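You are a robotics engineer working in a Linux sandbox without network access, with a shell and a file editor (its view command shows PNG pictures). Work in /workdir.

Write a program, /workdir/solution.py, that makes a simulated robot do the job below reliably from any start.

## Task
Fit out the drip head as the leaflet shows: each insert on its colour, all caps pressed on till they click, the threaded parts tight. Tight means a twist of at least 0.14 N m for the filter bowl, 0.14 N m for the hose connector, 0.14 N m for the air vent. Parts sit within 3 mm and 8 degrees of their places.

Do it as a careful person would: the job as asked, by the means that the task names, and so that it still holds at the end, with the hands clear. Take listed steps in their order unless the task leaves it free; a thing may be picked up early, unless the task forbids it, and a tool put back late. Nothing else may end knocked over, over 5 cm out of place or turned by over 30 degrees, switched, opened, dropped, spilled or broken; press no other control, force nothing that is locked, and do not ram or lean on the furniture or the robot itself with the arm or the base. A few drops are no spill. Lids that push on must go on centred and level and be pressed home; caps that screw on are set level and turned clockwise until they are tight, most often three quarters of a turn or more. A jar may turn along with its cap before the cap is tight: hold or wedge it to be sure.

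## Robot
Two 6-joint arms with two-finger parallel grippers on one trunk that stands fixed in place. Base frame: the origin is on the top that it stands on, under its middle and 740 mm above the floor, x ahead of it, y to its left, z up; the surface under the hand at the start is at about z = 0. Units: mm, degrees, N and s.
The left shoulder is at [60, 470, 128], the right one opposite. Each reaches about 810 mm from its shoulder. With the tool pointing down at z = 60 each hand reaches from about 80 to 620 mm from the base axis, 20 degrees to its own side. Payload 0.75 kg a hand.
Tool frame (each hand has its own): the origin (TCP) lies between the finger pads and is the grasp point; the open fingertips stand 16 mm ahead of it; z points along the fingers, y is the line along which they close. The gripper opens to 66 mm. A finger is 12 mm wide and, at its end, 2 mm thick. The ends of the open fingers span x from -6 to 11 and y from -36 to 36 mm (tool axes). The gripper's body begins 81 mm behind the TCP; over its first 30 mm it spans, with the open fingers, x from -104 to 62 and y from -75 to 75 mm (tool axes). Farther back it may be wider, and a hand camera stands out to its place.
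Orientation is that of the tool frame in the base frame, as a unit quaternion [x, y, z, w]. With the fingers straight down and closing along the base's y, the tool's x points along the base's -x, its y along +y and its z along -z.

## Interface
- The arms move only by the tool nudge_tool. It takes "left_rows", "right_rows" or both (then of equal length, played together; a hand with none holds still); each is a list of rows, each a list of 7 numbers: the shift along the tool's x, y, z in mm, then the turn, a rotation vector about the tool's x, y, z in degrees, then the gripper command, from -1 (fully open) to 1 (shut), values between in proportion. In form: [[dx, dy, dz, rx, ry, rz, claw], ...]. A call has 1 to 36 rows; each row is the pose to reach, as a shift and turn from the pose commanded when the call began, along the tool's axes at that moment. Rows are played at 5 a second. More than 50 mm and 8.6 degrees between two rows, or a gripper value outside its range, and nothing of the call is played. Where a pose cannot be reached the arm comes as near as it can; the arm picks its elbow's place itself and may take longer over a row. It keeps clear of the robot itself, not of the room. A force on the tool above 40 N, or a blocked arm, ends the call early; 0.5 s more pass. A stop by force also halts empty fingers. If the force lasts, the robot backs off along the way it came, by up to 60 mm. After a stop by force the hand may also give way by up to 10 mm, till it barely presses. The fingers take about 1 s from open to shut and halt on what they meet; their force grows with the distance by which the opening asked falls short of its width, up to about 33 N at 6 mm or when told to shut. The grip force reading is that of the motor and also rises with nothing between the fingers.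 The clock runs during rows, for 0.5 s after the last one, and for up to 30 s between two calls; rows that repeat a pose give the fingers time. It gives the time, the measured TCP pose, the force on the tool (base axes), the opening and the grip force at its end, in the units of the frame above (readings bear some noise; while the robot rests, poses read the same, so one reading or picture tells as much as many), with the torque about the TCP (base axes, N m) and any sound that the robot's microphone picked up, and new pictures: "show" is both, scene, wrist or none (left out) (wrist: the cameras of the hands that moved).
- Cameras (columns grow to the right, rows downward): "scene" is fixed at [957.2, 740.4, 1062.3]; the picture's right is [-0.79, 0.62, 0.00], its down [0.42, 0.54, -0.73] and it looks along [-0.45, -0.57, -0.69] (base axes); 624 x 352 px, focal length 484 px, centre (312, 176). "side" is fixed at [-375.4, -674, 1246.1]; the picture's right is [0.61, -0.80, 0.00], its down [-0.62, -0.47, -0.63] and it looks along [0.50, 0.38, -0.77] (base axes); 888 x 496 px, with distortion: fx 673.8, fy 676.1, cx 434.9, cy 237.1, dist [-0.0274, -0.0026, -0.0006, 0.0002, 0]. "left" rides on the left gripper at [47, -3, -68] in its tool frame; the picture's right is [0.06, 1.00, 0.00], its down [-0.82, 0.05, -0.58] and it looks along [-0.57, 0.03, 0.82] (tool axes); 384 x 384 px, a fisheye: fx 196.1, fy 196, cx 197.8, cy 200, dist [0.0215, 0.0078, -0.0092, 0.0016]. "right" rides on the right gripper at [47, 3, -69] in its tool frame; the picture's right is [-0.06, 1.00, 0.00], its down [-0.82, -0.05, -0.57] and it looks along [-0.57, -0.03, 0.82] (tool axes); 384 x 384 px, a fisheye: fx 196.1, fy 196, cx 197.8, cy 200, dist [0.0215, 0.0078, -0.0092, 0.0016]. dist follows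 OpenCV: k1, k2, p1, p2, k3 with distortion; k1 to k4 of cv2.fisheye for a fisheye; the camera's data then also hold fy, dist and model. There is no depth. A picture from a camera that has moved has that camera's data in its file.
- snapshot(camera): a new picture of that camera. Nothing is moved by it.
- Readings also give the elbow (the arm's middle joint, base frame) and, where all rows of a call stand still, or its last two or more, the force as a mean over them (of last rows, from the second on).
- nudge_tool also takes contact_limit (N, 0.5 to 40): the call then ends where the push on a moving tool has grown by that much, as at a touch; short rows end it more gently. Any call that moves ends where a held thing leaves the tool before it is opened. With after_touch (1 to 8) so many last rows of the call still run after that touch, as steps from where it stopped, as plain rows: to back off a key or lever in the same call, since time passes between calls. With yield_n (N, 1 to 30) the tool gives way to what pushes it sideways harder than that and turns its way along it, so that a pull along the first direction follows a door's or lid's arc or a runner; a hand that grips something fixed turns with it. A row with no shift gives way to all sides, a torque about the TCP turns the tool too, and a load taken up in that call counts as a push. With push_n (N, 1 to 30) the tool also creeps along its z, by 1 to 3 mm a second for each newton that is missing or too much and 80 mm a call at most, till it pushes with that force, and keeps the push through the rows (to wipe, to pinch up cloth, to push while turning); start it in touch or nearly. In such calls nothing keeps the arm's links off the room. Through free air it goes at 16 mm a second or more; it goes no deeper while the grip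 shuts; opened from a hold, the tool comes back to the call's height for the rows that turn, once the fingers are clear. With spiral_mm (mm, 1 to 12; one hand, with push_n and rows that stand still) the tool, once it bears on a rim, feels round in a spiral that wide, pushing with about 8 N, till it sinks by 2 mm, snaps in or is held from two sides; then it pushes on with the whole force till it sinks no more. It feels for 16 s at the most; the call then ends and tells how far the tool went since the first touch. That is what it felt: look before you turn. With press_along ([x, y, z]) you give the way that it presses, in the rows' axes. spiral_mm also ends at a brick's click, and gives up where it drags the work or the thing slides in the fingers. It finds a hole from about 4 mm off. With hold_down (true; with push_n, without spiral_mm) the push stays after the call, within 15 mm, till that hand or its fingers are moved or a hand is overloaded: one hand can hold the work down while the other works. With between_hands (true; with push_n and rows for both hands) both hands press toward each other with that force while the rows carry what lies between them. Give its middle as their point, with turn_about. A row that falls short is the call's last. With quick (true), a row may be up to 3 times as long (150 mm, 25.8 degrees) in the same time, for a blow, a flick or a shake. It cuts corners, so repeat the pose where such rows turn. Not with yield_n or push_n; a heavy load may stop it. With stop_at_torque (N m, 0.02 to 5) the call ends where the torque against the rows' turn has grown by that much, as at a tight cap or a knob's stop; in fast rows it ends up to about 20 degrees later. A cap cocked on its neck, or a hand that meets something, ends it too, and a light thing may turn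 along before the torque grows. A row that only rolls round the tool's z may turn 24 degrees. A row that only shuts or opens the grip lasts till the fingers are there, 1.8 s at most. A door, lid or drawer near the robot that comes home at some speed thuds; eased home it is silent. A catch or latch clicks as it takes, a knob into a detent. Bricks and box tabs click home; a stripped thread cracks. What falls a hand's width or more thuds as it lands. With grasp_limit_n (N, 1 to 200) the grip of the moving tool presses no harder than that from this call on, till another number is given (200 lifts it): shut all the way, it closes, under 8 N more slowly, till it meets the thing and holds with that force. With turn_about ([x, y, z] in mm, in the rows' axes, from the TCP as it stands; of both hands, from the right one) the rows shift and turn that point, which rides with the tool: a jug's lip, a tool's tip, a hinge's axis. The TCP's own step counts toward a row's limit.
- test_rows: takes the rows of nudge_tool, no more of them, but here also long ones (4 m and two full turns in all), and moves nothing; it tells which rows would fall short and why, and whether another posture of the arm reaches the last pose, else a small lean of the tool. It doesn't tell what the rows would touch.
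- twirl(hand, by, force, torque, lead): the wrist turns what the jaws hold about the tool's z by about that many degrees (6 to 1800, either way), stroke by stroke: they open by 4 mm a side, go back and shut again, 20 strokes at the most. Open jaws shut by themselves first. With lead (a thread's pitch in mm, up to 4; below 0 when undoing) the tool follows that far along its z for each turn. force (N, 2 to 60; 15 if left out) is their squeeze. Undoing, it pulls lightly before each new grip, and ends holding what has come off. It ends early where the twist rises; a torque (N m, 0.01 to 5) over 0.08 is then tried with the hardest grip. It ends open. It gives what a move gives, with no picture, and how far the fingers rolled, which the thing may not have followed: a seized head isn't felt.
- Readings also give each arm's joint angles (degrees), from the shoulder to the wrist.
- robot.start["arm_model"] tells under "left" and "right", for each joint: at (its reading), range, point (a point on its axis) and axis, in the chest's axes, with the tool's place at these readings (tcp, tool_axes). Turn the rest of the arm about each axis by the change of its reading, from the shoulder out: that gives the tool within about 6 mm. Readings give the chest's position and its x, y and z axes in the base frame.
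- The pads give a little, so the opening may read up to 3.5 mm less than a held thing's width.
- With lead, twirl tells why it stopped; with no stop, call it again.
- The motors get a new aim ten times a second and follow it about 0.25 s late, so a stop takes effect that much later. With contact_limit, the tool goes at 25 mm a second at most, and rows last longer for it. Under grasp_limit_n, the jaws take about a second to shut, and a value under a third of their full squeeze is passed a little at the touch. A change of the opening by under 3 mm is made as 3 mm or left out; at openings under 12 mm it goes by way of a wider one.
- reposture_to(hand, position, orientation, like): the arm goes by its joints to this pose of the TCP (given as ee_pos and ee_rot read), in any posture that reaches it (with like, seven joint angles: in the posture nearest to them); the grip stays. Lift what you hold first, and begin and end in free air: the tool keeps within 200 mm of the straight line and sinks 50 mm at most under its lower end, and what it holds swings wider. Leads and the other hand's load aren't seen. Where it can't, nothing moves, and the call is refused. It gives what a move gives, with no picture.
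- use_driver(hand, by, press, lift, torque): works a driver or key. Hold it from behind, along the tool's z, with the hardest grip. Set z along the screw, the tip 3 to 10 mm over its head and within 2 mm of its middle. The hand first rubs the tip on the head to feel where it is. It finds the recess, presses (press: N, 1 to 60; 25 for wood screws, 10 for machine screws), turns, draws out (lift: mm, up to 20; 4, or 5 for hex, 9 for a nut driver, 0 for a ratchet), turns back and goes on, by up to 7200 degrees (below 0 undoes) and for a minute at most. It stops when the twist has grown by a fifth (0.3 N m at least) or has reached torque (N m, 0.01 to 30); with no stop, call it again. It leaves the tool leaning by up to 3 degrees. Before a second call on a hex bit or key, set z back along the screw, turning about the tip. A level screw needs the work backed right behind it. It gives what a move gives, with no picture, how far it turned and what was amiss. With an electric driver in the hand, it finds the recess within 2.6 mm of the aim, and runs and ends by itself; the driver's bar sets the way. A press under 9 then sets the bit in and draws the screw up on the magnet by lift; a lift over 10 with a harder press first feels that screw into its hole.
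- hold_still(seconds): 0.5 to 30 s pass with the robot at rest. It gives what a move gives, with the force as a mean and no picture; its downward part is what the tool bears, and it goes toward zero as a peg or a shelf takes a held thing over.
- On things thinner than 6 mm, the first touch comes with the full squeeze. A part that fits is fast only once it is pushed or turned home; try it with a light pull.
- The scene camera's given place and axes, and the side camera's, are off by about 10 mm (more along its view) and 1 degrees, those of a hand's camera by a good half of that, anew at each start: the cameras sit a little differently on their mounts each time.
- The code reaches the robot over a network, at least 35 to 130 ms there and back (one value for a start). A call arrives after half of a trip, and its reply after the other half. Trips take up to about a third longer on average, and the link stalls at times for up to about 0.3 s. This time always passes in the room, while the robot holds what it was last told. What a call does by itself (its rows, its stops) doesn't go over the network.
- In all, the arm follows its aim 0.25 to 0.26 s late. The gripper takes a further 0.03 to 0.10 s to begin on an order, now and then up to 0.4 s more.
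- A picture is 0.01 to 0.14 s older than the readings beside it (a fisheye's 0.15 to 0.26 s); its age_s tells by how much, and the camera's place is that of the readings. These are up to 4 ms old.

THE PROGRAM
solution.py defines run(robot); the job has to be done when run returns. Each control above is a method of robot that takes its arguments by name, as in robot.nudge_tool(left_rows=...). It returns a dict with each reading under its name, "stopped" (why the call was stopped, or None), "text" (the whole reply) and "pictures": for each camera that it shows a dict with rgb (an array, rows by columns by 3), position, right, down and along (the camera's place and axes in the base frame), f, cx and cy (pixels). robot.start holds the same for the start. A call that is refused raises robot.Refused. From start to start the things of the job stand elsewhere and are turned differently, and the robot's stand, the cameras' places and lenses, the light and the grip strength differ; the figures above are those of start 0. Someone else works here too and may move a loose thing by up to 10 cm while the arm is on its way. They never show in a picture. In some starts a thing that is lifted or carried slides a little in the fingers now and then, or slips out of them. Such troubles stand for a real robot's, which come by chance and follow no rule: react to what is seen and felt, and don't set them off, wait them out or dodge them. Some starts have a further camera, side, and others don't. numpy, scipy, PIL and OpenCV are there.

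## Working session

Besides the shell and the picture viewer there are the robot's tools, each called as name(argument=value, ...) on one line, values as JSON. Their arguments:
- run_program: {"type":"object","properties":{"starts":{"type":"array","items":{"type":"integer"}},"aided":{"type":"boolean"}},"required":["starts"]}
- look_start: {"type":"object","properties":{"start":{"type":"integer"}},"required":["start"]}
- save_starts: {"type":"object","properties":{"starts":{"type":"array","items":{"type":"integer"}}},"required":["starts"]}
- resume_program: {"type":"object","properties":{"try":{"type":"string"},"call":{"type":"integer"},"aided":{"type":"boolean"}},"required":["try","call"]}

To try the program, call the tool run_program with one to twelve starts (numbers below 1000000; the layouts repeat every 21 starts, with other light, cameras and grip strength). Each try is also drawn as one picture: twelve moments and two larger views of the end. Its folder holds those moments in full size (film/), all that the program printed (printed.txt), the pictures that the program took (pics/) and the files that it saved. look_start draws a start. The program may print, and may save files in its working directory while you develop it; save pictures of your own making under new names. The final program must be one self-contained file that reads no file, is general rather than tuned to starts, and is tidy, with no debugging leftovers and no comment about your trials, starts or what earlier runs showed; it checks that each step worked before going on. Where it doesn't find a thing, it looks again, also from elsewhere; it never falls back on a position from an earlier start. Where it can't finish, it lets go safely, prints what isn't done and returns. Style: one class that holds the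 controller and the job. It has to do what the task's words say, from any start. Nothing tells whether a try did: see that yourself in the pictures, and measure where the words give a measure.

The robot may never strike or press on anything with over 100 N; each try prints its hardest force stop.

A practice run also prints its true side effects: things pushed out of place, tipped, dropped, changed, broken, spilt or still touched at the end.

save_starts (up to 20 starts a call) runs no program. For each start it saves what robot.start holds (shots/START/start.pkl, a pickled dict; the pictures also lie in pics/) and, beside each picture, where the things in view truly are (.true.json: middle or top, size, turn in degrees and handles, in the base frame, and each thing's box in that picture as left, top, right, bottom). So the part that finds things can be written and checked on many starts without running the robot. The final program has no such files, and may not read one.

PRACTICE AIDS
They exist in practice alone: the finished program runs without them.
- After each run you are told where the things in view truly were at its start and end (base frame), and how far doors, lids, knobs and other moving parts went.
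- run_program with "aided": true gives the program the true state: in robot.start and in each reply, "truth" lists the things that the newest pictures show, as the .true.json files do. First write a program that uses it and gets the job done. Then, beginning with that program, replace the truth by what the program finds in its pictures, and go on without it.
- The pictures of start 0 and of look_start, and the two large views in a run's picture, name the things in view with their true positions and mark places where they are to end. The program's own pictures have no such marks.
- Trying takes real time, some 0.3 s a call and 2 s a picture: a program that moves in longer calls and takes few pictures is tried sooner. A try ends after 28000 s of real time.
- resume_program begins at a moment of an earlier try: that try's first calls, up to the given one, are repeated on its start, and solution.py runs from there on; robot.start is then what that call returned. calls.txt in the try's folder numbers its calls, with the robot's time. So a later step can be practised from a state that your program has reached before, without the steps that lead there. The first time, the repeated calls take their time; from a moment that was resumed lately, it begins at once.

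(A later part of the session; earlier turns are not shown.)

run_program(starts=[1012,1013,1014,1015,1016,1017,1018,1019,1020,1021,1022,1023])

```text
start 1012: the program ran to its end; ended at 778 s after 389 calls; force stops 0; side effects: none; picture: runs/028_start1012/film.png
truly, at the start (base frame, mm): red flow insert middle [506.0, -345.0, 17.0], turned -18.0 degrees; blue flow insert middle [285.0, -527.0, 17.0], turned -116.0 degrees; yellow flow insert middle [378.0, -376.0, 17.0], turned 81.0 degrees; yellow flow insert middle [414.0, -300.0, 17.0], turned 110.0 degrees; red flow insert middle [139.0, -342.0, 17.0], turned -15.0 degrees; blue flow insert middle [456.0, -262.0, 17.0], turned 7.0 degrees; filter screen middle [170.0, 87.0, 28.0], turned 152.0 degrees; clear outlet cap middle [20.0, -228.0, 21.0], turned 68.0 degrees; clear outlet cap middle [84.0, -132.0, 21.0], turned -4.0 degrees; blanking cap middle [419.0, -389.0, 8.0], turned -162.0 degrees; clear outlet cap middle [467.0, -51.0, 21.0], turned 27.0 degrees; clear outlet cap middle [356.0, -295.0, 21.0], turned 112.0 degrees; clear outlet cap middle [468.0, -547.0, 21.0], turned 38.0 degrees; clear outlet cap middle [477.0, -143.0, 21.0], turned 171.0 degrees; blanking cap middle [417.0, -483.0, 8.0], turned 27.0 degrees; filter bowl middle [497.0, 203.0, 33.0], turned -117.0 degrees
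truly, at the end (base frame, mm): red flow insert middle [302.0, -95.0, 55.0], turned 31.0 degrees; blue flow insert middle [358.0, -95.0, 55.0], turned -56.0 degrees; yellow flow insert middle [358.0, -195.0, 55.0], turned 101.0 degrees; yellow flow insert middle [302.0, -45.0, 55.0], turned 139.0 degrees; red flow insert middle [358.0, -45.0, 55.0], turned 63.0 degrees; blue flow insert middle [302.0, -145.0, 55.0], turned 27.0 degrees; filter screen middle [330.0, 23.0, 66.0], turned 162.0 degrees; clear outlet cap middle [358.0, -195.0, 67.0], turned -5.0 degrees; clear outlet cap middle [302.0, -45.0, 67.0], turned -35.0 degrees; blanking cap middle [302.0, -195.0, 54.0], turned -122.0 degrees; clear outlet cap middle [358.0, -95.0, 67.0], turned 27.0 degrees; clear outlet cap middle [302.0, -95.0, 67.0], turned 141.0 degrees; clear outlet cap middle [358.0, -45.0, 67.0], turned 98.0 degrees; clear outlet cap middle [302.0, -145.0, 67.0], turned -178.0 degrees; blanking cap middle [358.0, -145.0, 54.0], turned 76.0 degrees; filter bowl middle [330.0, 23.0, 71.0], turned 18.0 degrees

start 1013: the program ran to its end; ended at 815 s after 411 calls; force stops 0; side effects: none; picture: runs/028_start1013/film.png
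truly, at the start (base frame, mm): red flow insert middle [358.0, -207.0, 17.0], turned 172.0 degrees; blue flow insert middle [65.0, -230.0, 17.0], turned 34.0 degrees; yellow flow insert middle [401.0, -291.0, 17.0], turned -102.0 degrees; yellow flow insert middle [401.0, -417.0, 17.0], turned -98.0 degrees; red flow insert middle [432.0, -384.0, 17.0], turned -44.0 degrees; blue flow insert middle [209.0, -50.0, 17.0], turned -122.0 degrees; filter screen middle [203.0, 64.0, 28.0], turned 60.0 degrees; clear outlet cap middle [106.0, -55.0, 21.0], turned 82.0 degrees; clear outlet cap middle [103.0, -130.0, 21.0], turned -138.0 degrees; blanking cap middle [509.0, -529.0, 8.0], turned -56.0 degrees; clear outlet cap middle [372.0, -349.0, 21.0], turned 93.0 degrees; clear outlet cap middle [455.0, -129.0, 21.0], turned -176.0 degrees; clear outlet cap middle [532.0, -333.0, 21.0], turned 157.0 degrees; clear outlet cap middle [379.0, -251.0, 21.0], turned 88.0 degrees; blanking cap middle [488.0, -191.0, 8.0], turned 96.0 degrees; filter bowl middle [402.0, 272.0, 33.0], turned -95.0 degrees
truly, at the end (base frame, mm): red flow insert middle [358.0, 5.0, 55.0], turned -168.0 degrees; blue flow insert middle [302.0, -95.0, 55.0], turned 4.0 degrees; yellow flow insert middle [302.0, 5.0, 55.0], turned -22.0 degrees; yellow flow insert middle [358.0, -145.0, 55.0], turned -57.0 degrees; red flow insert middle [302.0, -45.0, 55.0], turned 7.0 degrees; blue flow insert middle [359.0, -45.0, 55.0], turned -142.0 degrees; filter screen middle [330.0, 73.0, 66.0], turned 71.0 degrees; clear outlet cap middle [358.0, 5.0, 67.0], turned 62.0 degrees; clear outlet cap middle [358.0, -45.0, 67.0], turned -168.0 degrees; blanking cap middle [358.0, -95.0, 54.0], turned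 -56.0 degrees; clear outlet cap middle [358.0, -145.0, 67.0], turned 124.0 degrees; clear outlet cap middle [302.0, -95.0, 67.0], turned -156.0 degrees; clear outlet cap middle [302.0, -45.0, 67.0], turned -163.0 degrees; clear outlet cap middle [302.0, 5.0, 67.0], turned 118.0 degrees; blanking cap middle [302.0, -145.0, 54.0], turned 105.0 degrees; filter bowl middle [330.0, 73.0, 71.0], turned 41.0 degrees

start 1014: the program ran to its end; ended at 782 s after 391 calls; force stops 0; side effects: none; picture: runs/028_start1014/film.png
truly, at the start (base frame, mm): red flow insert middle [204.0, -16.0, 17.0], turned -1.0 degrees; blue flow insert middle [167.0, -107.0, 17.0], turned -128.0 degrees; yellow flow insert middle [164.0, -382.0, 6.0], turned -54.0 degrees; yellow flow insert middle [460.0, -179.0, 17.0], turned 173.0 degrees; red flow insert middle [506.0, -362.0, 17.0], turned -166.0 degrees; blue flow insert middle [229.0, -61.0, 17.0], turned -105.0 degrees; filter screen middle [466.0, 217.0, 28.0], turned 70.0 degrees; clear outlet cap middle [469.0, -141.0, 21.0], turned 81.0 degrees; clear outlet cap middle [466.0, 98.0, 21.0], turned 111.0 degrees; blanking cap middle [244.0, -506.0, 8.0], turned -90.0 degrees; clear outlet cap middle [504.0, -409.0, 21.0], turned 24.0 degrees; clear outlet cap middle [515.0, -290.0, 21.0], turned 75.0 degrees; clear outlet cap middle [200.0, 99.0, 21.0], turned -128.0 degrees; clear outlet cap middle [453.0, -379.0, 21.0], turned -13.0 degrees; blanking cap middle [212.0, -136.0, 8.0], turned -90.0 degrees; filter bowl middle [283.0, 427.0, 33.0], turned 137.0 degrees
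truly, at the end (base frame, mm): red flow insert middle [358.0, 5.0, 55.0], turned -11.0 degrees; blue flow insert middle [358.0, -45.0, 55.0], turned -138.0 degrees; yellow flow insert middle [358.0, -145.0, 55.0], turned -176.0 degrees; yellow flow insert middle [302.0, 5.0, 55.0], turned 173.0 degrees; red flow insert middle [302.0, -45.0, 55.0], turned -114.0 degrees; blue flow insert middle [302.0, -95.0, 55.0], turned -115.0 degrees; filter screen middle [330.0, 73.0, 66.0], turned 44.0 degrees; clear outlet cap middle [302.0, -95.0, 67.0], turned 102.0 degrees; clear outlet cap middle [358.0, -45.0, 67.0], turned 91.0 degrees; blanking cap middle [302.0, -145.0, 54.0], turned -40.0 degrees; clear outlet cap middle [302.0, 5.0, 67.0], turned 74.0 degrees; clear outlet cap middle [302.0, -45.0, 67.0], turned 115.0 degrees; clear outlet cap middle [358.0, 5.0, 67.0], turned -118.0 degrees; clear outlet cap middle [358.0, -145.0, 67.0], turned 27.0 degrees; blanking cap middle [358.0, -95.0, 54.0], turned -111.0 degrees; filter bowl middle [330.0, 73.0, 71.0], turned -109.0 degrees

start 1015: the program ran to its end; ended at 813 s after 401 calls; force stops 0; side effects: none; picture: runs/028_start1015/film.png
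truly, at the start (base frame, mm): red flow insert middle [203.0, -163.0, 17.0], turned 172.0 degrees; blue flow insert middle [366.0, -357.0, 17.0], turned 102.0 degrees; yellow flow insert middle [367.0, -415.0, 17.0], turned -171.0 degrees; yellow flow insert middle [150.0, -365.0, 17.0], turned -154.0 degrees; red flow insert middle [356.0, -498.0, 17.0], turned 149.0 degrees; blue flow insert middle [249.0, -115.0, 17.0], turned 113.0 degrees; filter screen middle [212.0, 140.0, 28.0], turned -169.0 degrees; clear outlet cap middle [576.0, -361.0, 21.0], turned 123.0 degrees; clear outlet cap middle [304.0, -484.0, 21.0], turned -60.0 degrees; blanking cap middle [212.0, -210.0, 8.0], turned 5.0 degrees; clear outlet cap middle [571.0, -528.0, 21.0], turned 21.0 degrees; clear outlet cap middle [433.0, -370.0, 21.0], turned 44.0 degrees; clear outlet cap middle [102.0, -281.0, 21.0], turned 164.0 degrees; clear outlet cap middle [481.0, -260.0, 21.0], turned 70.0 degrees; blanking cap middle [473.0, -137.0, 8.0], turned -176.0 degrees; filter bowl middle [438.0, 394.0, 33.0], turned 55.0 degrees
truly, at the end (base frame, mm): red flow insert middle [358.0, -45.0, 55.0], turned 163.0 degrees; blue flow insert middle [302.0, -145.0, 55.0], turned 133.0 degrees; yellow flow insert middle [302.0, -45.0, 55.0], turned -121.0 degrees; yellow flow insert middle [358.0, -195.0, 55.0], turned 156.0 degrees; red flow insert middle [302.0, -95.0, 55.0], turned -141.0 degrees; blue flow insert middle [358.0, -95.0, 55.0], turned -16.0 degrees; filter screen middle [330.0, 24.0, 66.0], turned -168.0 degrees; clear outlet cap middle [302.0, -145.0, 67.0], turned -147.0 degrees; clear outlet cap middle [302.0, -45.0, 67.0], turned 0.0 degrees; blanking cap middle [358.0, -145.0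, 54.0], turned -6.0 degrees; clear outlet cap middle [358.0, -45.0, 67.0], turned 81.0 degrees; clear outlet cap middle [302.0, -95.0, 67.0], turned 95.0 degrees; clear outlet cap middle [358.0, -195.0, 67.0], turned 124.0 degrees; clear outlet cap middle [358.0, -95.0, 67.0], turned 114.0 degrees; blanking cap middle [302.0, -195.0, 54.0], turned -176.0 degrees; filter bowl middle [330.0, 23.0, 71.0], turned 170.0 degrees

start 1016: the program ran to its end; ended at 776 s after 397 calls; force stops 0; side effects: none; picture: runs/028_start1016/film.png
truly, at the start (base frame, mm): red flow insert middle [429.0, -51.0, 17.0], turned 128.0 degrees; blue flow insert middle [405.0, -394.0, 17.0], turned 49.0 degrees; yellow flow insert middle [217.0, -162.0, 17.0], turned -64.0 degrees; yellow flow insert middle [169.0, -106.0, 17.0], turned 158.0 degrees; red flow insert middle [223.0, -107.0, 17.0], turned -54.0 degrees; blue flow insert middle [287.0, -437.0, 17.0], turned 91.0 degrees; filter screen middle [277.0, 227.0, 28.0], turned 45.0 degrees; clear outlet cap middle [160.0, -153.0, 21.0], turned 104.0 degrees; clear outlet cap middle [422.0, -270.0, 21.0], turned -82.0 degrees; blanking cap middle [481.0, -384.0, 8.0], turned -55.0 degrees; clear outlet cap middle [386.0, -452.0, 21.0], turned -159.0 degrees; clear outlet cap middle [452.0, -148.0, 21.0], turned 9.0 degrees; clear outlet cap middle [458.0, -90.0, 21.0], turned 79.0 degrees; clear outlet cap middle [584.0, -402.0, 21.0], turned -154.0 degrees; blanking cap middle [228.0, -494.0, 8.0], turned -125.0 degrees; filter bowl middle [199.0, 86.0, 33.0], turned 91.0 degrees
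truly, at the end (base frame, mm): red flow insert middle [302.0, -45.0, 55.0], turned -2.0 degrees; blue flow insert middle [302.0, -95.0, 55.0], turned 99.0 degrees; yellow flow insert middle [302.0, 5.0, 55.0], turned -65.0 degrees; yellow flow insert middle [358.0, -145.0, 55.0], turned 137.0 degrees; red flow insert middle [358.0, 5.0, 55.0], turned -64.0 degrees; blue flow insert middle [358.0, -45.0, 55.0], turned 140.0 degrees; filter screen middle [331.0, 73.0, 66.0], turned 36.0 degrees; clear outlet cap middle [358.0, 5.0, 67.0], turned 94.0 degrees; clear outlet cap middle [358.0, -145.0, 67.0], turned -62.0 degrees; blanking cap middle [302.0, -145.0, 54.0], turned -15.0 degrees; clear outlet cap middle [358.0, -45.0, 67.0], turned -100.0 degrees; clear outlet cap middle [302.0, 5.0, 67.0], turned 29.0 degrees; clear outlet cap middle [302.0, -95.0, 67.0], turned 100.0 degrees; clear outlet cap middle [302.0, -45.0, 67.0], turned -105.0 degrees; blanking cap middle [358.0, -95.0, 54.0], turned -55.0 degrees; filter bowl middle [330.0, 73.0, 71.0], turned -94.0 degrees

start 1017: the program ran to its end; ended at 823 s after 412 calls; force stops 0; side effects: none; picture: runs/028_start1017/film.png
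truly, at the start (base frame, mm): red flow insert middle [263.0, -381.0, 6.0], turned -70.0 degrees; blue flow insert middle [188.0, -204.0, 17.0], turned -135.0 degrees; yellow flow insert middle [204.0, -431.0, 17.0], turned 92.0 degrees; yellow flow insert middle [199.0, 50.0, 17.0], turned -48.0 degrees; red flow insert middle [138.0, -125.0, 17.0], turned 106.0 degrees; blue flow insert middle [407.0, -511.0, 17.0], turned -33.0 degrees; filter screen middle [434.0, 173.0, 28.0], turned 176.0 degrees; clear outlet cap middle [445.0, -120.0, 21.0], turned -28.0 degrees; clear outlet cap middle [568.0, -437.0, 21.0], turned 47.0 degrees; blanking cap middle [418.0, -378.0, 8.0], turned 103.0 degrees; clear outlet cap middle [343.0, -450.0, 21.0], turned -104.0 degrees; clear outlet cap middle [476.0, -58.0, 21.0], turned 71.0 degrees; clear outlet cap middle [56.0, -288.0, 21.0], turned -9.0 degrees; clear outlet cap middle [514.0, -232.0, 21.0], turned -126.0 degrees; blanking cap middle [442.0, -241.0, 8.0], turned -31.0 degrees; filter bowl middle [462.0, 98.0, 33.0], turned -48.0 degrees
truly, at the end (base frame, mm): red flow insert middle [358.0, 5.0, 55.0], turned 155.0 degrees; blue flow insert middle [357.0, -45.0, 55.0], turned -145.0 degrees; yellow flow insert middle [302.0, 5.0, 55.0], turned 52.0 degrees; yellow flow insert middle [358.0, -144.0, 55.0], turned -77.0 degrees; red flow insert middle [302.0, -45.0, 55.0], turned 87.0 degrees; blue flow insert middle [302.0, -95.0, 55.0], turned -32.0 degrees; filter screen middle [330.0, 73.0, 66.0], turned 158.0 degrees; clear outlet cap middle [302.0, 5.0, 67.0], turned -8.0 degrees; clear outlet cap middle [302.0, -45.0, 67.0], turned 107.0 degrees; blanking cap middle [358.0, -95.0, 54.0], turned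 144.0 degrees; clear outlet cap middle [358.0, -145.0, 67.0], turned -54.0 degrees; clear outlet cap middle [358.0, 5.0, 67.0], turned 92.0 degrees; clear outlet cap middle [358.0, -45.0, 67.0], turned -128.0 degrees; clear outlet cap middle [302.0, -95.0, 67.0], turned -95.0 degrees; blanking cap middle [302.0, -145.0, 54.0], turned -10.0 degrees; filter bowl middle [330.0, 73.0, 71.0], turned 97.0 degrees

start 1018: the program ran to its end; ended at 857 s after 424 calls; force stops 2, the hardest at 40 N; side effects: none; picture: runs/028_start1018/film.png
truly, at the start (base frame, mm): red flow insert middle [434.0, -488.0, 17.0], turned -15.0 degrees; blue flow insert middle [418.0, -43.0, 6.0], turned -83.0 degrees; yellow flow insert middle [468.0, -267.0, 17.0], turned 180.0 degrees; yellow flow insert middle [59.0, -248.0, 17.0], turned -45.0 degrees; red flow insert middle [196.0, -132.0, 17.0], turned -121.0 degrees; blue flow insert middle [200.0, -166.0, 17.0], turned 152.0 degrees; filter screen middle [211.0, 2.0, 28.0], turned -131.0 degrees; clear outlet cap middle [335.0, -338.0, 21.0], turned 79.0 degrees; clear outlet cap middle [442.0, 8.0, 21.0], turned 23.0 degrees; blanking cap middle [563.0, -389.0, 8.0], turned -172.0 degrees; clear outlet cap middle [59.0, -164.0, 21.0], turned -60.0 degrees; clear outlet cap middle [67.0, -312.0, 21.0], turned -19.0 degrees; clear outlet cap middle [108.0, -42.0, 21.0], turned 14.0 degrees; clear outlet cap middle [404.0, -299.0, 21.0], turned -29.0 degrees; blanking cap middle [478.0, -45.0, 8.0], turned 17.0 degrees; filter bowl middle [141.0, 109.0, 33.0], turned 127.0 degrees
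truly, at the end (base frame, mm): red flow insert middle [302.0, -45.0, 55.0], turned 45.0 degrees; blue flow insert middle [358.0, -45.0, 55.0], turned -51.0 degrees; yellow flow insert middle [302.0, 5.0, 55.0], turned -150.0 degrees; yellow flow insert middle [358.0, -144.0, 55.0], turned -84.0 degrees; red flow insert middle [358.0, 5.0, 55.0], turned -132.0 degrees; blue flow insert middle [303.0, -95.0, 55.0], turned 141.0 degrees; filter screen middle [330.0, 74.0, 66.0], turned -122.0 degrees; clear outlet cap middle [302.0, 5.0, 67.0], turned 108.0 degrees; clear outlet cap middle [302.0, -95.0, 67.0], turned 4.0 degrees; blanking cap middle [302.0, -145.0, 54.0], turned -132.0 degrees; clear outlet cap middle [358.0, -145.0, 67.0], turned -101.0 degrees; clear outlet cap middle [358.0, -45.0, 67.0], turned -138.0 degrees; clear outlet cap middle [358.0, 5.0, 67.0], turned -7.0 degrees; clear outlet cap middle [302.0, -45.0, 67.0], turned 1.0 degrees; blanking cap middle [358.0, -95.0, 54.0], turned 17.0 degrees; filter bowl middle [330.0, 73.0, 71.0], turned -48.0 degrees

start 1019: the program ran to its end; ended at 802 s after 407 calls; force stops 0; side effects: none; picture: runs/028_start1019/film.png
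truly, at the start (base frame, mm): red flow insert middle [261.0, -137.0, 29.0], turned 108.0 degrees; blue flow insert middle [513.0, -207.0, 17.0], turned 67.0 degrees; yellow flow insert middle [280.0, -282.0, 27.0], turned -159.0 degrees; yellow flow insert middle [357.0, -532.0, 17.0], turned -130.0 degrees; red flow insert middle [192.0, 19.0, 17.0], turned -96.0 degrees; blue flow insert middle [264.0, -222.0, 17.0], turned 149.0 degrees; filter screen middle [499.0, 162.0, 28.0], turned -72.0 degrees; clear outlet cap middle [543.0, -265.0, 21.0], turned 42.0 degrees; clear outlet cap middle [388.0, -384.0, 21.0], turned -104.0 degrees; blanking cap middle [378.0, -229.0, 8.0], turned 140.0 degrees; clear outlet cap middle [264.0, -450.0, 21.0], turned -57.0 degrees; clear outlet cap middle [516.0, -367.0, 21.0], turned -11.0 degrees; clear outlet cap middle [459.0, -444.0, 21.0], turned 136.0 degrees; clear outlet cap middle [175.0, -85.0, 21.0], turned -57.0 degrees; blanking cap middle [451.0, -147.0, 8.0], turned 101.0 degrees; filter bowl middle [307.0, 347.0, 33.0], turned 16.0 degrees
truly, at the end (base frame, mm): red flow insert middle [302.0, -45.0, 55.0], turned 168.0 degrees; blue flow insert middle [302.0, -95.0, 55.0], turned 97.0 degrees; yellow flow insert middle [302.0, 5.0, 55.0], turned -138.0 degrees; yellow flow insert middle [358.0, -145.0, 55.0], turned -140.0 degrees; red flow insert middle [358.0, 5.0, 55.0], turned -86.0 degrees; blue flow insert middle [358.0, -45.0, 55.0], turned 149.0 degrees; filter screen middle [330.0, 74.0, 66.0], turned -103.0 degrees; clear outlet cap middle [302.0, -95.0, 67.0], turned 81.0 degrees; clear outlet cap middle [358.0, -145.0, 67.0], turned -64.0 degrees; blanking cap middle [358.0, -95.0, 54.0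], turned 151.0 degrees; clear outlet cap middle [358.0, -45.0, 67.0], turned 72.0 degrees; clear outlet cap middle [302.0, -45.0, 67.0], turned 39.0 degrees; clear outlet cap middle [302.0, 5.0, 67.0], turned -165.0 degrees; clear outlet cap middle [358.0, 5.0, 67.0], turned -37.0 degrees; blanking cap middle [302.0, -145.0, 54.0], turned 111.0 degrees; filter bowl middle [330.0, 73.0, 71.0], turned 127.0 degrees

start 1020: the program ran to its end; ended at 816 s after 402 calls; force stops 0; side effects: none; picture: runs/028_start1020/film.png
truly, at the start (base frame, mm): red flow insert middle [513.0, -361.0, 17.0], turned 175.0 degrees; blue flow insert middle [166.0, -70.0, 17.0], turned 168.0 degrees; yellow flow insert middle [112.0, -337.0, 17.0], turned 89.0 degrees; yellow flow insert middle [223.0, 63.0, 17.0], turned -47.0 degrees; red flow insert middle [224.0, -12.0, 17.0], turned 0.0 degrees; blue flow insert middle [427.0, -204.0, 17.0], turned -32.0 degrees; filter screen middle [337.0, 319.0, 28.0], turned 98.0 degrees; clear outlet cap middle [388.0, -430.0, 21.0], turned 75.0 degrees; clear outlet cap middle [414.0, -352.0, 21.0], turned -85.0 degrees; blanking cap middle [476.0, -101.0, 8.0], turned -40.0 degrees; clear outlet cap middle [381.0, -288.0, 21.0], turned -117.0 degrees; clear outlet cap middle [206.0, -140.0, 21.0], turned -22.0 degrees; clear outlet cap middle [475.0, -178.0, 21.0], turned -37.0 degrees; clear outlet cap middle [494.0, -267.0, 21.0], turned 51.0 degrees; blanking cap middle [167.0, -322.0, 8.0], turned 25.0 degrees; filter bowl middle [157.0, 128.0, 33.0], turned -76.0 degrees
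truly, at the end (base frame, mm): red flow insert middle [302.0, -45.0, 55.0], turned -135.0 degrees; blue flow insert middle [358.0, -45.0, 55.0], turned 148.0 degrees; yellow flow insert middle [302.0, 5.0, 55.0], turned -11.0 degrees; yellow flow insert middle [358.0, -145.0, 55.0], turned 73.0 degrees; red flow insert middle [358.0, 5.0, 55.0], turned -10.0 degrees; blue flow insert middle [302.0, -95.0, 55.0], turned -12.0 degrees; filter screen middle [330.0, 73.0, 66.0], turned 69.0 degrees; clear outlet cap middle [358.0, 5.0, 67.0], turned 158.0 degrees; clear outlet cap middle [302.0, 5.0, 67.0], turned -45.0 degrees; blanking cap middle [358.0, -95.0, 54.0], turned -29.0 degrees; clear outlet cap middle [358.0, -145.0, 67.0], turned -96.0 degrees; clear outlet cap middle [358.0, -45.0, 67.0], turned -32.0 degrees; clear outlet cap middle [302.0, -95.0, 67.0], turned -17.0 degrees; clear outlet cap middle [302.0, -45.0, 67.0], turned 91.0 degrees; blanking cap middle [302.0, -145.0, 54.0], turned 35.0 degrees; filter bowl middle [330.0, 73.0, 71.0], turned 99.0 degrees

start 1021: the program ran to its end; ended at 931 s after 455 calls; force stops 0; side effects: none; picture: runs/028_start1021/film.png
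truly, at the start (base frame, mm): red flow insert middle [102.0, -54.0, 17.0], turned 14.0 degrees; blue flow insert middle [187.0, -565.0, 17.0], turned -101.0 degrees; yellow flow insert middle [395.0, -516.0, 17.0], turned 85.0 degrees; yellow flow insert middle [100.0, -340.0, 6.0], turned 142.0 degrees; red flow insert middle [91.0, 10.0, 17.0], turned 88.0 degrees; blue flow insert middle [197.0, -340.0, 6.0], turned 11.0 degrees; filter screen middle [10.0, 95.0, 28.0], turned 159.0 degrees; clear outlet cap middle [129.0, -272.0, 21.0], turned -126.0 degrees; clear outlet cap middle [192.0, -239.0, 21.0], turned -51.0 degrees; blanking cap middle [409.0, -378.0, 8.0], turned -25.0 degrees; clear outlet cap middle [374.0, -218.0, 21.0], turned -179.0 degrees; clear outlet cap middle [356.0, -331.0, 21.0], turned -127.0 degrees; clear outlet cap middle [513.0, -423.0, 21.0], turned 72.0 degrees; clear outlet cap middle [439.0, -118.0, 21.0], turned 55.0 degrees; blanking cap middle [342.0, -518.0, 8.0], turned -4.0 degrees; filter bowl middle [432.0, 294.0, 33.0], turned -35.0 degrees
truly, at the end (base frame, mm): red flow insert middle [252.0, -145.0, 55.0], turned -6.0 degrees; blue flow insert middle [308.0, -145.0, 55.0], turned -41.0 degrees; yellow flow insert middle [252.0, -94.0, 55.0], turned 156.0 degrees; yellow flow insert middle [308.0, -245.0, 55.0], turned 28.0 degrees; red flow insert middle [308.0, -95.0, 55.0], turned 97.0 degrees; blue flow insert middle [252.0, -195.0, 55.0], turned -51.0 degrees; filter screen middle [280.0, -27.0, 66.0], turned 158.0 degrees; clear outlet cap middle [308.0, -95.0, 67.0], turned -136.0 degrees; clear outlet cap middle [308.0, -145.0, 67.0], turned -22.0 degrees; blanking cap middle [252.0, -245.0, 54.0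], turned 14.0 degrees; clear outlet cap middle [252.0, -95.0, 67.0], turned -149.0 degrees; clear outlet cap middle [308.0, -245.0, 67.0], turned -108.0 degrees; clear outlet cap middle [252.0, -145.0, 67.0], turned 122.0 degrees; clear outlet cap middle [252.0, -195.0, 67.0], turned 65.0 degrees; blanking cap middle [308.0, -195.0, 54.0], turned 56.0 degrees; filter bowl middle [280.0, -27.0, 71.0], turned 59.0 degrees

start 1022: the program ran to its end; ended at 800 s after 406 calls; force stops 0; side effects: none; picture: runs/028_start1022/film.png
truly, at the start (base frame, mm): red flow insert middle [336.0, -396.0, 17.0], turned -33.0 degrees; blue flow insert middle [471.0, -264.0, 17.0], turned 42.0 degrees; yellow flow insert middle [78.0, -332.0, 17.0], turned -148.0 degrees; yellow flow insert middle [532.0, -292.0, 17.0], turned -90.0 degrees; red flow insert middle [335.0, -221.0, 17.0], turned 14.0 degrees; blue flow insert middle [134.0, -307.0, 17.0], turned 161.0 degrees; filter screen middle [174.0, 212.0, 28.0], turned 82.0 degrees; clear outlet cap middle [492.0, 10.0, 21.0], turned -160.0 degrees; clear outlet cap middle [480.0, 117.0, 21.0], turned -107.0 degrees; blanking cap middle [181.0, -174.0, 8.0], turned -130.0 degrees; clear outlet cap middle [482.0, -92.0, 21.0], turned -54.0 degrees; clear outlet cap middle [198.0, -74.0, 21.0], turned 25.0 degrees; clear outlet cap middle [194.0, -24.0, 21.0], turned -167.0 degrees; clear outlet cap middle [238.0, -188.0, 21.0], turned 64.0 degrees; blanking cap middle [438.0, -465.0, 8.0], turned 137.0 degrees; filter bowl middle [92.0, 203.0, 33.0], turned 157.0 degrees
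truly, at the end (base frame, mm): red flow insert middle [302.0, -45.0, 55.0], turned 18.0 degrees; blue flow insert middle [302.0, -95.0, 55.0], turned 72.0 degrees; yellow flow insert middle [358.0, -145.0, 55.0], turned 120.0 degrees; yellow flow insert middle [302.0, 5.0, 55.0], turned -140.0 degrees; red flow insert middle [358.0, 5.0, 55.0], turned 34.0 degrees; blue flow insert middle [358.0, -45.0, 55.0], turned -128.0 degrees; filter screen middle [330.0, 73.0, 66.0], turned 92.0 degrees; clear outlet cap middle [358.0, 5.0, 67.0], turned -168.0 degrees; clear outlet cap middle [358.0, -45.0, 67.0], turned -127.0 degrees; blanking cap middle [358.0, -95.0, 54.0], turned -149.0 degrees; clear outlet cap middle [358.0, -145.0, 67.0], turned -44.0 degrees; clear outlet cap middle [302.0, 5.0, 67.0], turned 16.0 degrees; clear outlet cap middle [302.0, -45.0, 67.0], turned -177.0 degrees; clear outlet cap middle [302.0, -95.0, 67.0], turned 64.0 degrees; blanking cap middle [302.0, -145.0, 54.0], turned -173.0 degrees; filter bowl middle [330.0, 73.0, 71.0], turned -18.0 degrees

start 1023: the program ran to its end; ended at 801 s after 404 calls; force stops 0; side effects: none; picture: runs/028_start1023/film.png
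truly, at the start (base frame, mm): red flow insert middle [415.0, -124.0, 17.0], turned -78.0 degrees; blue flow insert middle [280.0, -285.0, 17.0], turned -25.0 degrees; yellow flow insert middle [57.0, -71.0, 17.0], turned -6.0 degrees; yellow flow insert middle [351.0, -336.0, 17.0], turned -140.0 degrees; red flow insert middle [383.0, -122.0, 17.0], turned 62.0 degrees; blue flow insert middle [214.0, -163.0, 29.0], turned -175.0 degrees; filter screen middle [88.0, 260.0, 28.0], turned -156.0 degrees; clear outlet cap middle [214.0, -528.0, 21.0], turned 169.0 degrees; clear outlet cap middle [421.0, -51.0, 21.0], turned 44.0 degrees; blanking cap middle [387.0, -411.0, 8.0], turned 13.0 degrees; clear outlet cap middle [280.0, -335.0, 21.0], turned 87.0 degrees; clear outlet cap middle [26.0, -264.0, 21.0], turned 119.0 degrees; clear outlet cap middle [405.0, -220.0, 21.0], turned -77.0 degrees; clear outlet cap middle [470.0, -342.0, 21.0], turned 44.0 degrees; blanking cap middle [371.0, -513.0, 8.0], turned 19.0 degrees; filter bowl middle [158.0, -14.0, 33.0], turned -57.0 degrees
truly, at the end (base frame, mm): red flow insert middle [308.0, -45.0, 55.0], turned -58.0 degrees; blue flow insert middle [252.0, -145.0, 55.0], turned -5.0 degrees; yellow flow insert middle [309.0, -195.0, 55.0], turned 63.0 degrees; yellow flow insert middle [252.0, -45.0, 55.0], turned -90.0 degrees; red flow insert middle [252.0, -95.0, 55.0], turned 82.0 degrees; blue flow insert middle [308.0, -95.0, 55.0], turned -114.0 degrees; filter screen middle [280.0, 23.0, 66.0], turned -77.0 degrees; clear outlet cap middle [308.0, -45.0, 67.0], turned 179.0 degrees; clear outlet cap middle [252.0, -145.0, 67.0], turned 53.0 degrees; blanking cap middle [252.0, -195.0, 54.0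], turned 63.0 degrees; clear outlet cap middle [308.0, -195.0, 67.0], turned 106.0 degrees; clear outlet cap middle [308.0, -95.0, 67.0], turned 78.0 degrees; clear outlet cap middle [252.0, -45.0, 67.0], turned -47.0 degrees; clear outlet cap middle [252.0, -95.0, 67.0], turned 75.0 degrees; blanking cap middle [308.0, -145.0, 54.0], turned 79.0 degrees; filter bowl middle [280.0, 23.0, 71.0], turned 123.0 degrees
```

```bash
cd /workdir && md5sum solution.py tmp/final_028.py && python3 t84.py 028 && ls runs | grep 028 && cat t84.py
```

```text
909eabc1c8632af12193caf19a7c3068  solution.py
909eabc1c8632af12193caf19a7c3068  tmp/final_028.py
028_start1012
028_start1013
028_start1014
028_start1015
028_start1016
028_start1017
028_start1018
028_start1019
028_start1020
028_start1021
028_start1022
028_start1023
# end check of unaided runs: zoom of the last film frame round the T-piece + last wrist picture
import sys,glob,cv2,numpy as np
from offline import sheet,gam
ims=[];wr=[]
for d in sorted(glob.glob(f'runs/{sys.argv[1]}_start*')):
    im=cv2.imread(sorted(glob.glob(d+'/film/*.png'))[-1])[...,::-1]
    z=cv2.resize(im[130:310,190:390],None,fx=2,fy=2,interpolation=cv2.INTER_CUBIC).copy(); cv2.putText(z,d[-4:],(4,20),0,.7,(255,255,255),2); ims.append(z)
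    p=sorted(glob.glob(d+'/pics/*.png'),key=lambda s:int(s.split('/')[-1].split('_')[0]))[-1]
    w=gam(cv2.imread(p)[...,::-1][30:290,60:320],1.24); cv2.putText(w,d[-4:],(4,20),0,.7,(255,255,255),2); wr.append(w)
sheet(ims,4,'a'); sheet(wr,4,'b')
```

View /workdir/tmp/a.png

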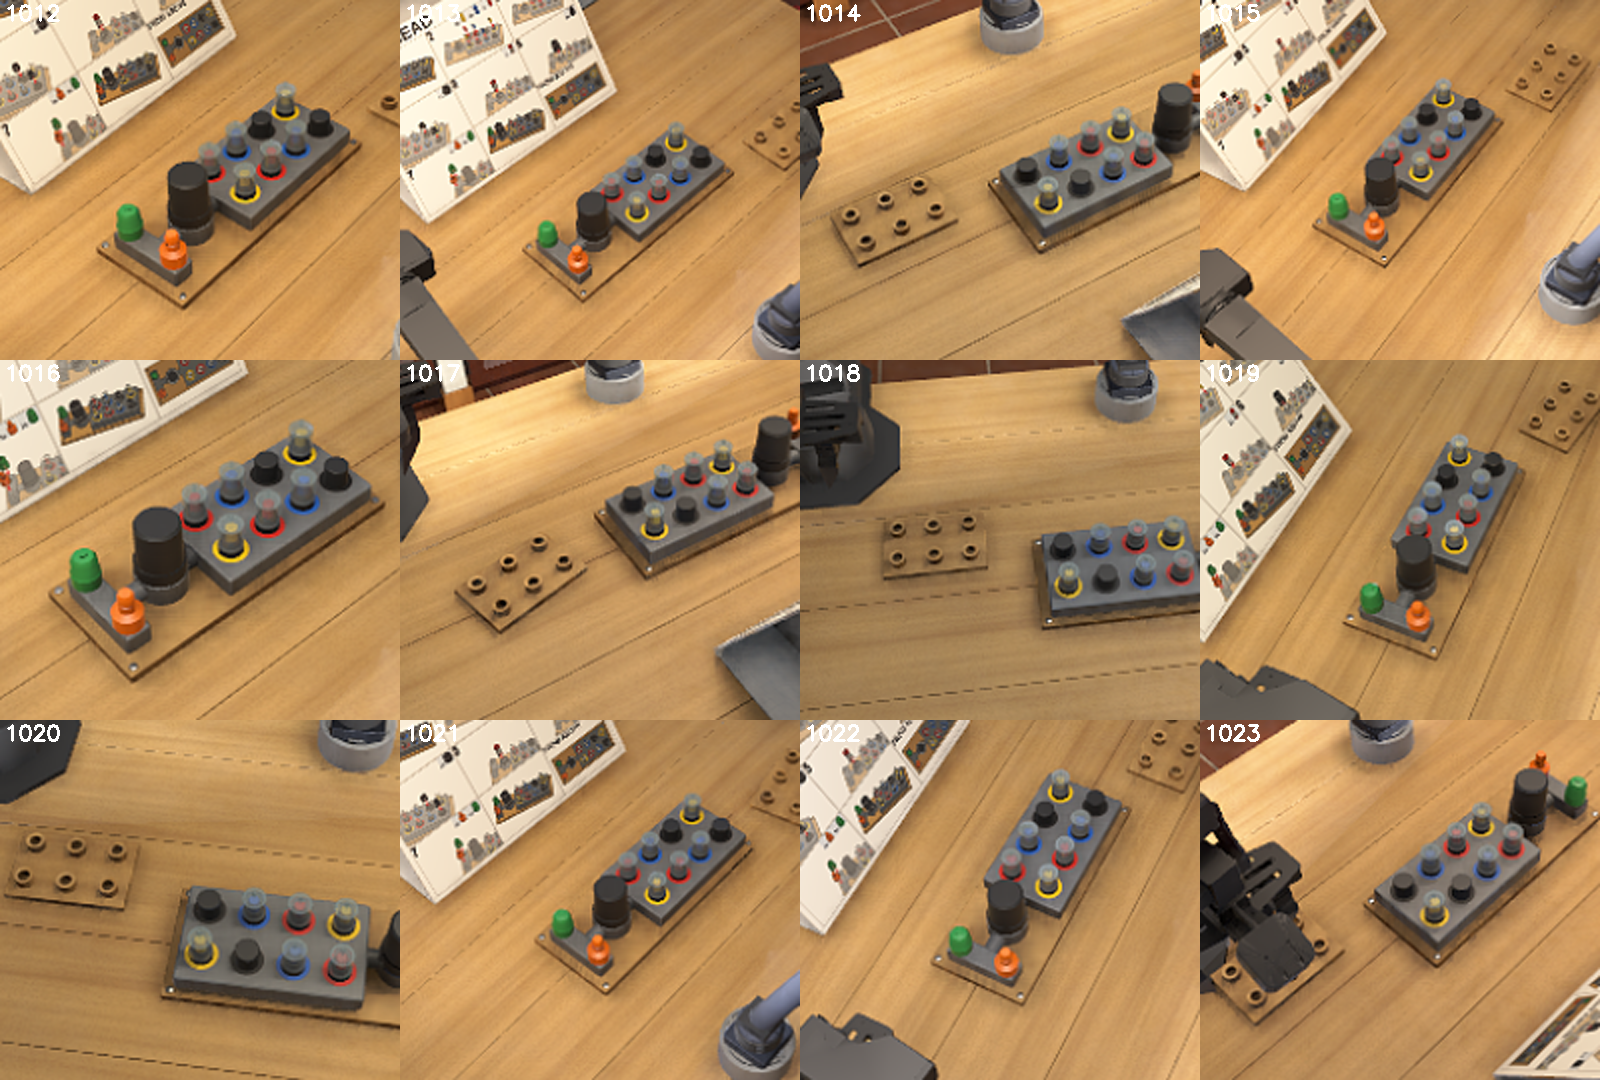

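View /workdir/tmp/b.png

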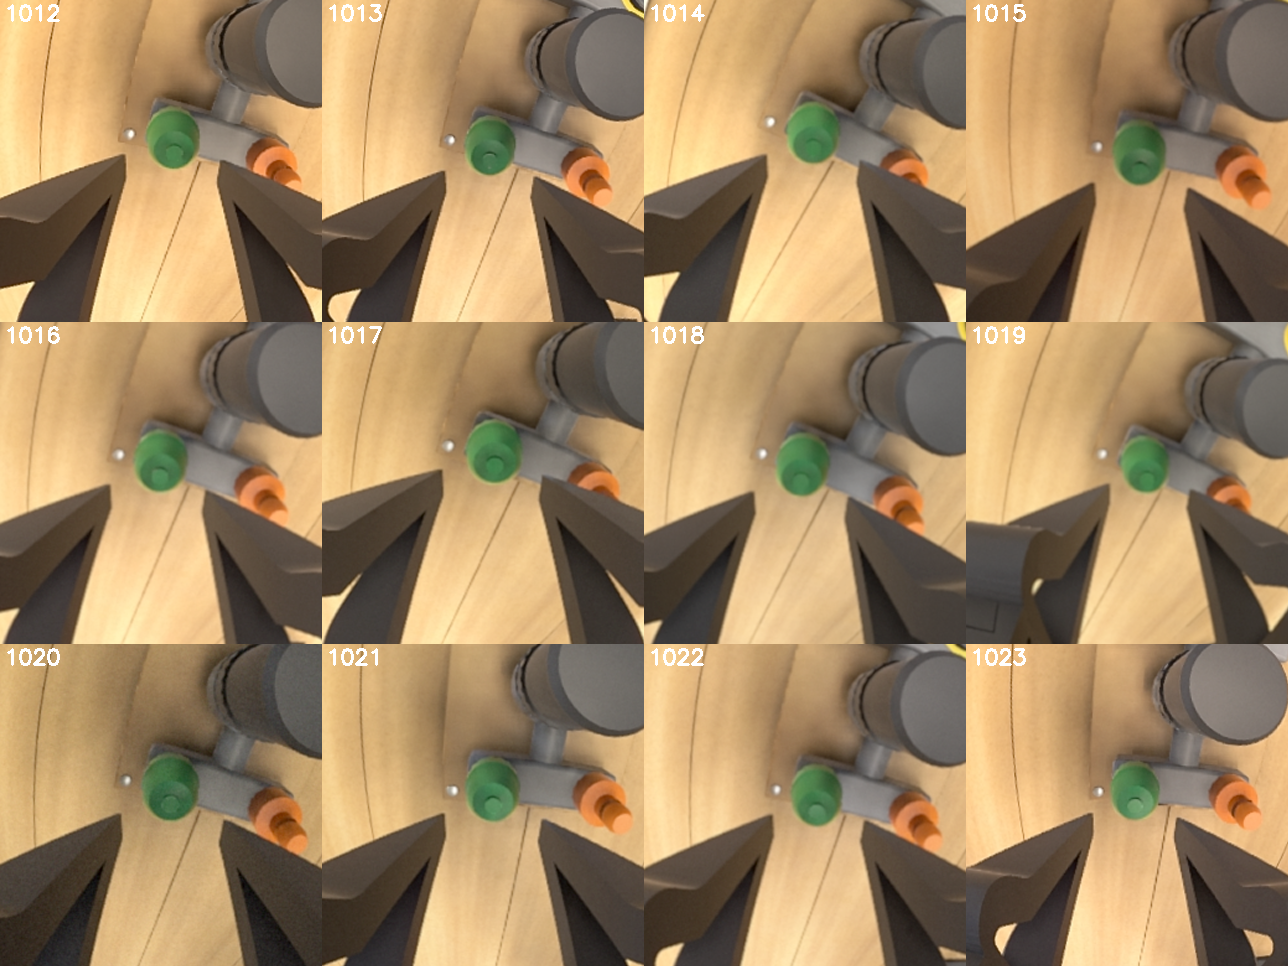

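```bash
cd /workdir && ls runs/028_start1018 runs/028_start1018/film && grep -n -i "force\|stop" runs/028_start1018/calls.txt | head -20; wc -l runs/028_start1018/calls.txt solution.py; head -20 runs/028_start1018/calls.txt
```

```text
runs/028_start1018:
calls.txt
film
film.png
pics
printed.txt
solution.py

runs/028_start1018/film:
00_0s.png
01_43s.png
02_67s.png
03_106s.png
04_159s.png
05_199s.png
06_278s.png
07_348s.png
08_490s.png
09_677s.png
10_750s.png
11_857s.png
   424 runs/028_start1018/calls.txt
  1658 solution.py
  2082 total
1 3.8 s nudge_tool
2 6.2 s nudge_tool
3 9.7 s nudge_tool
4 13.8 s nudge_tool
5 16.4 s nudge_tool
6 18.2 s nudge_tool
7 20.8 s nudge_tool
8 22.8 s nudge_tool
9 25.2 s nudge_tool
10 28.4 s nudge_tool
11 32.4 s nudge_tool
12 36.0 s nudge_tool
13 38.3 s nudge_tool
14 40.2 s nudge_tool
15 43.4 s nudge_tool
16 46.0 s nudge_tool
17 48.6 s nudge_tool
18 52.4 s nudge_tool
19 54.5 s nudge_tool
20 56.9 s nudge_tool
```

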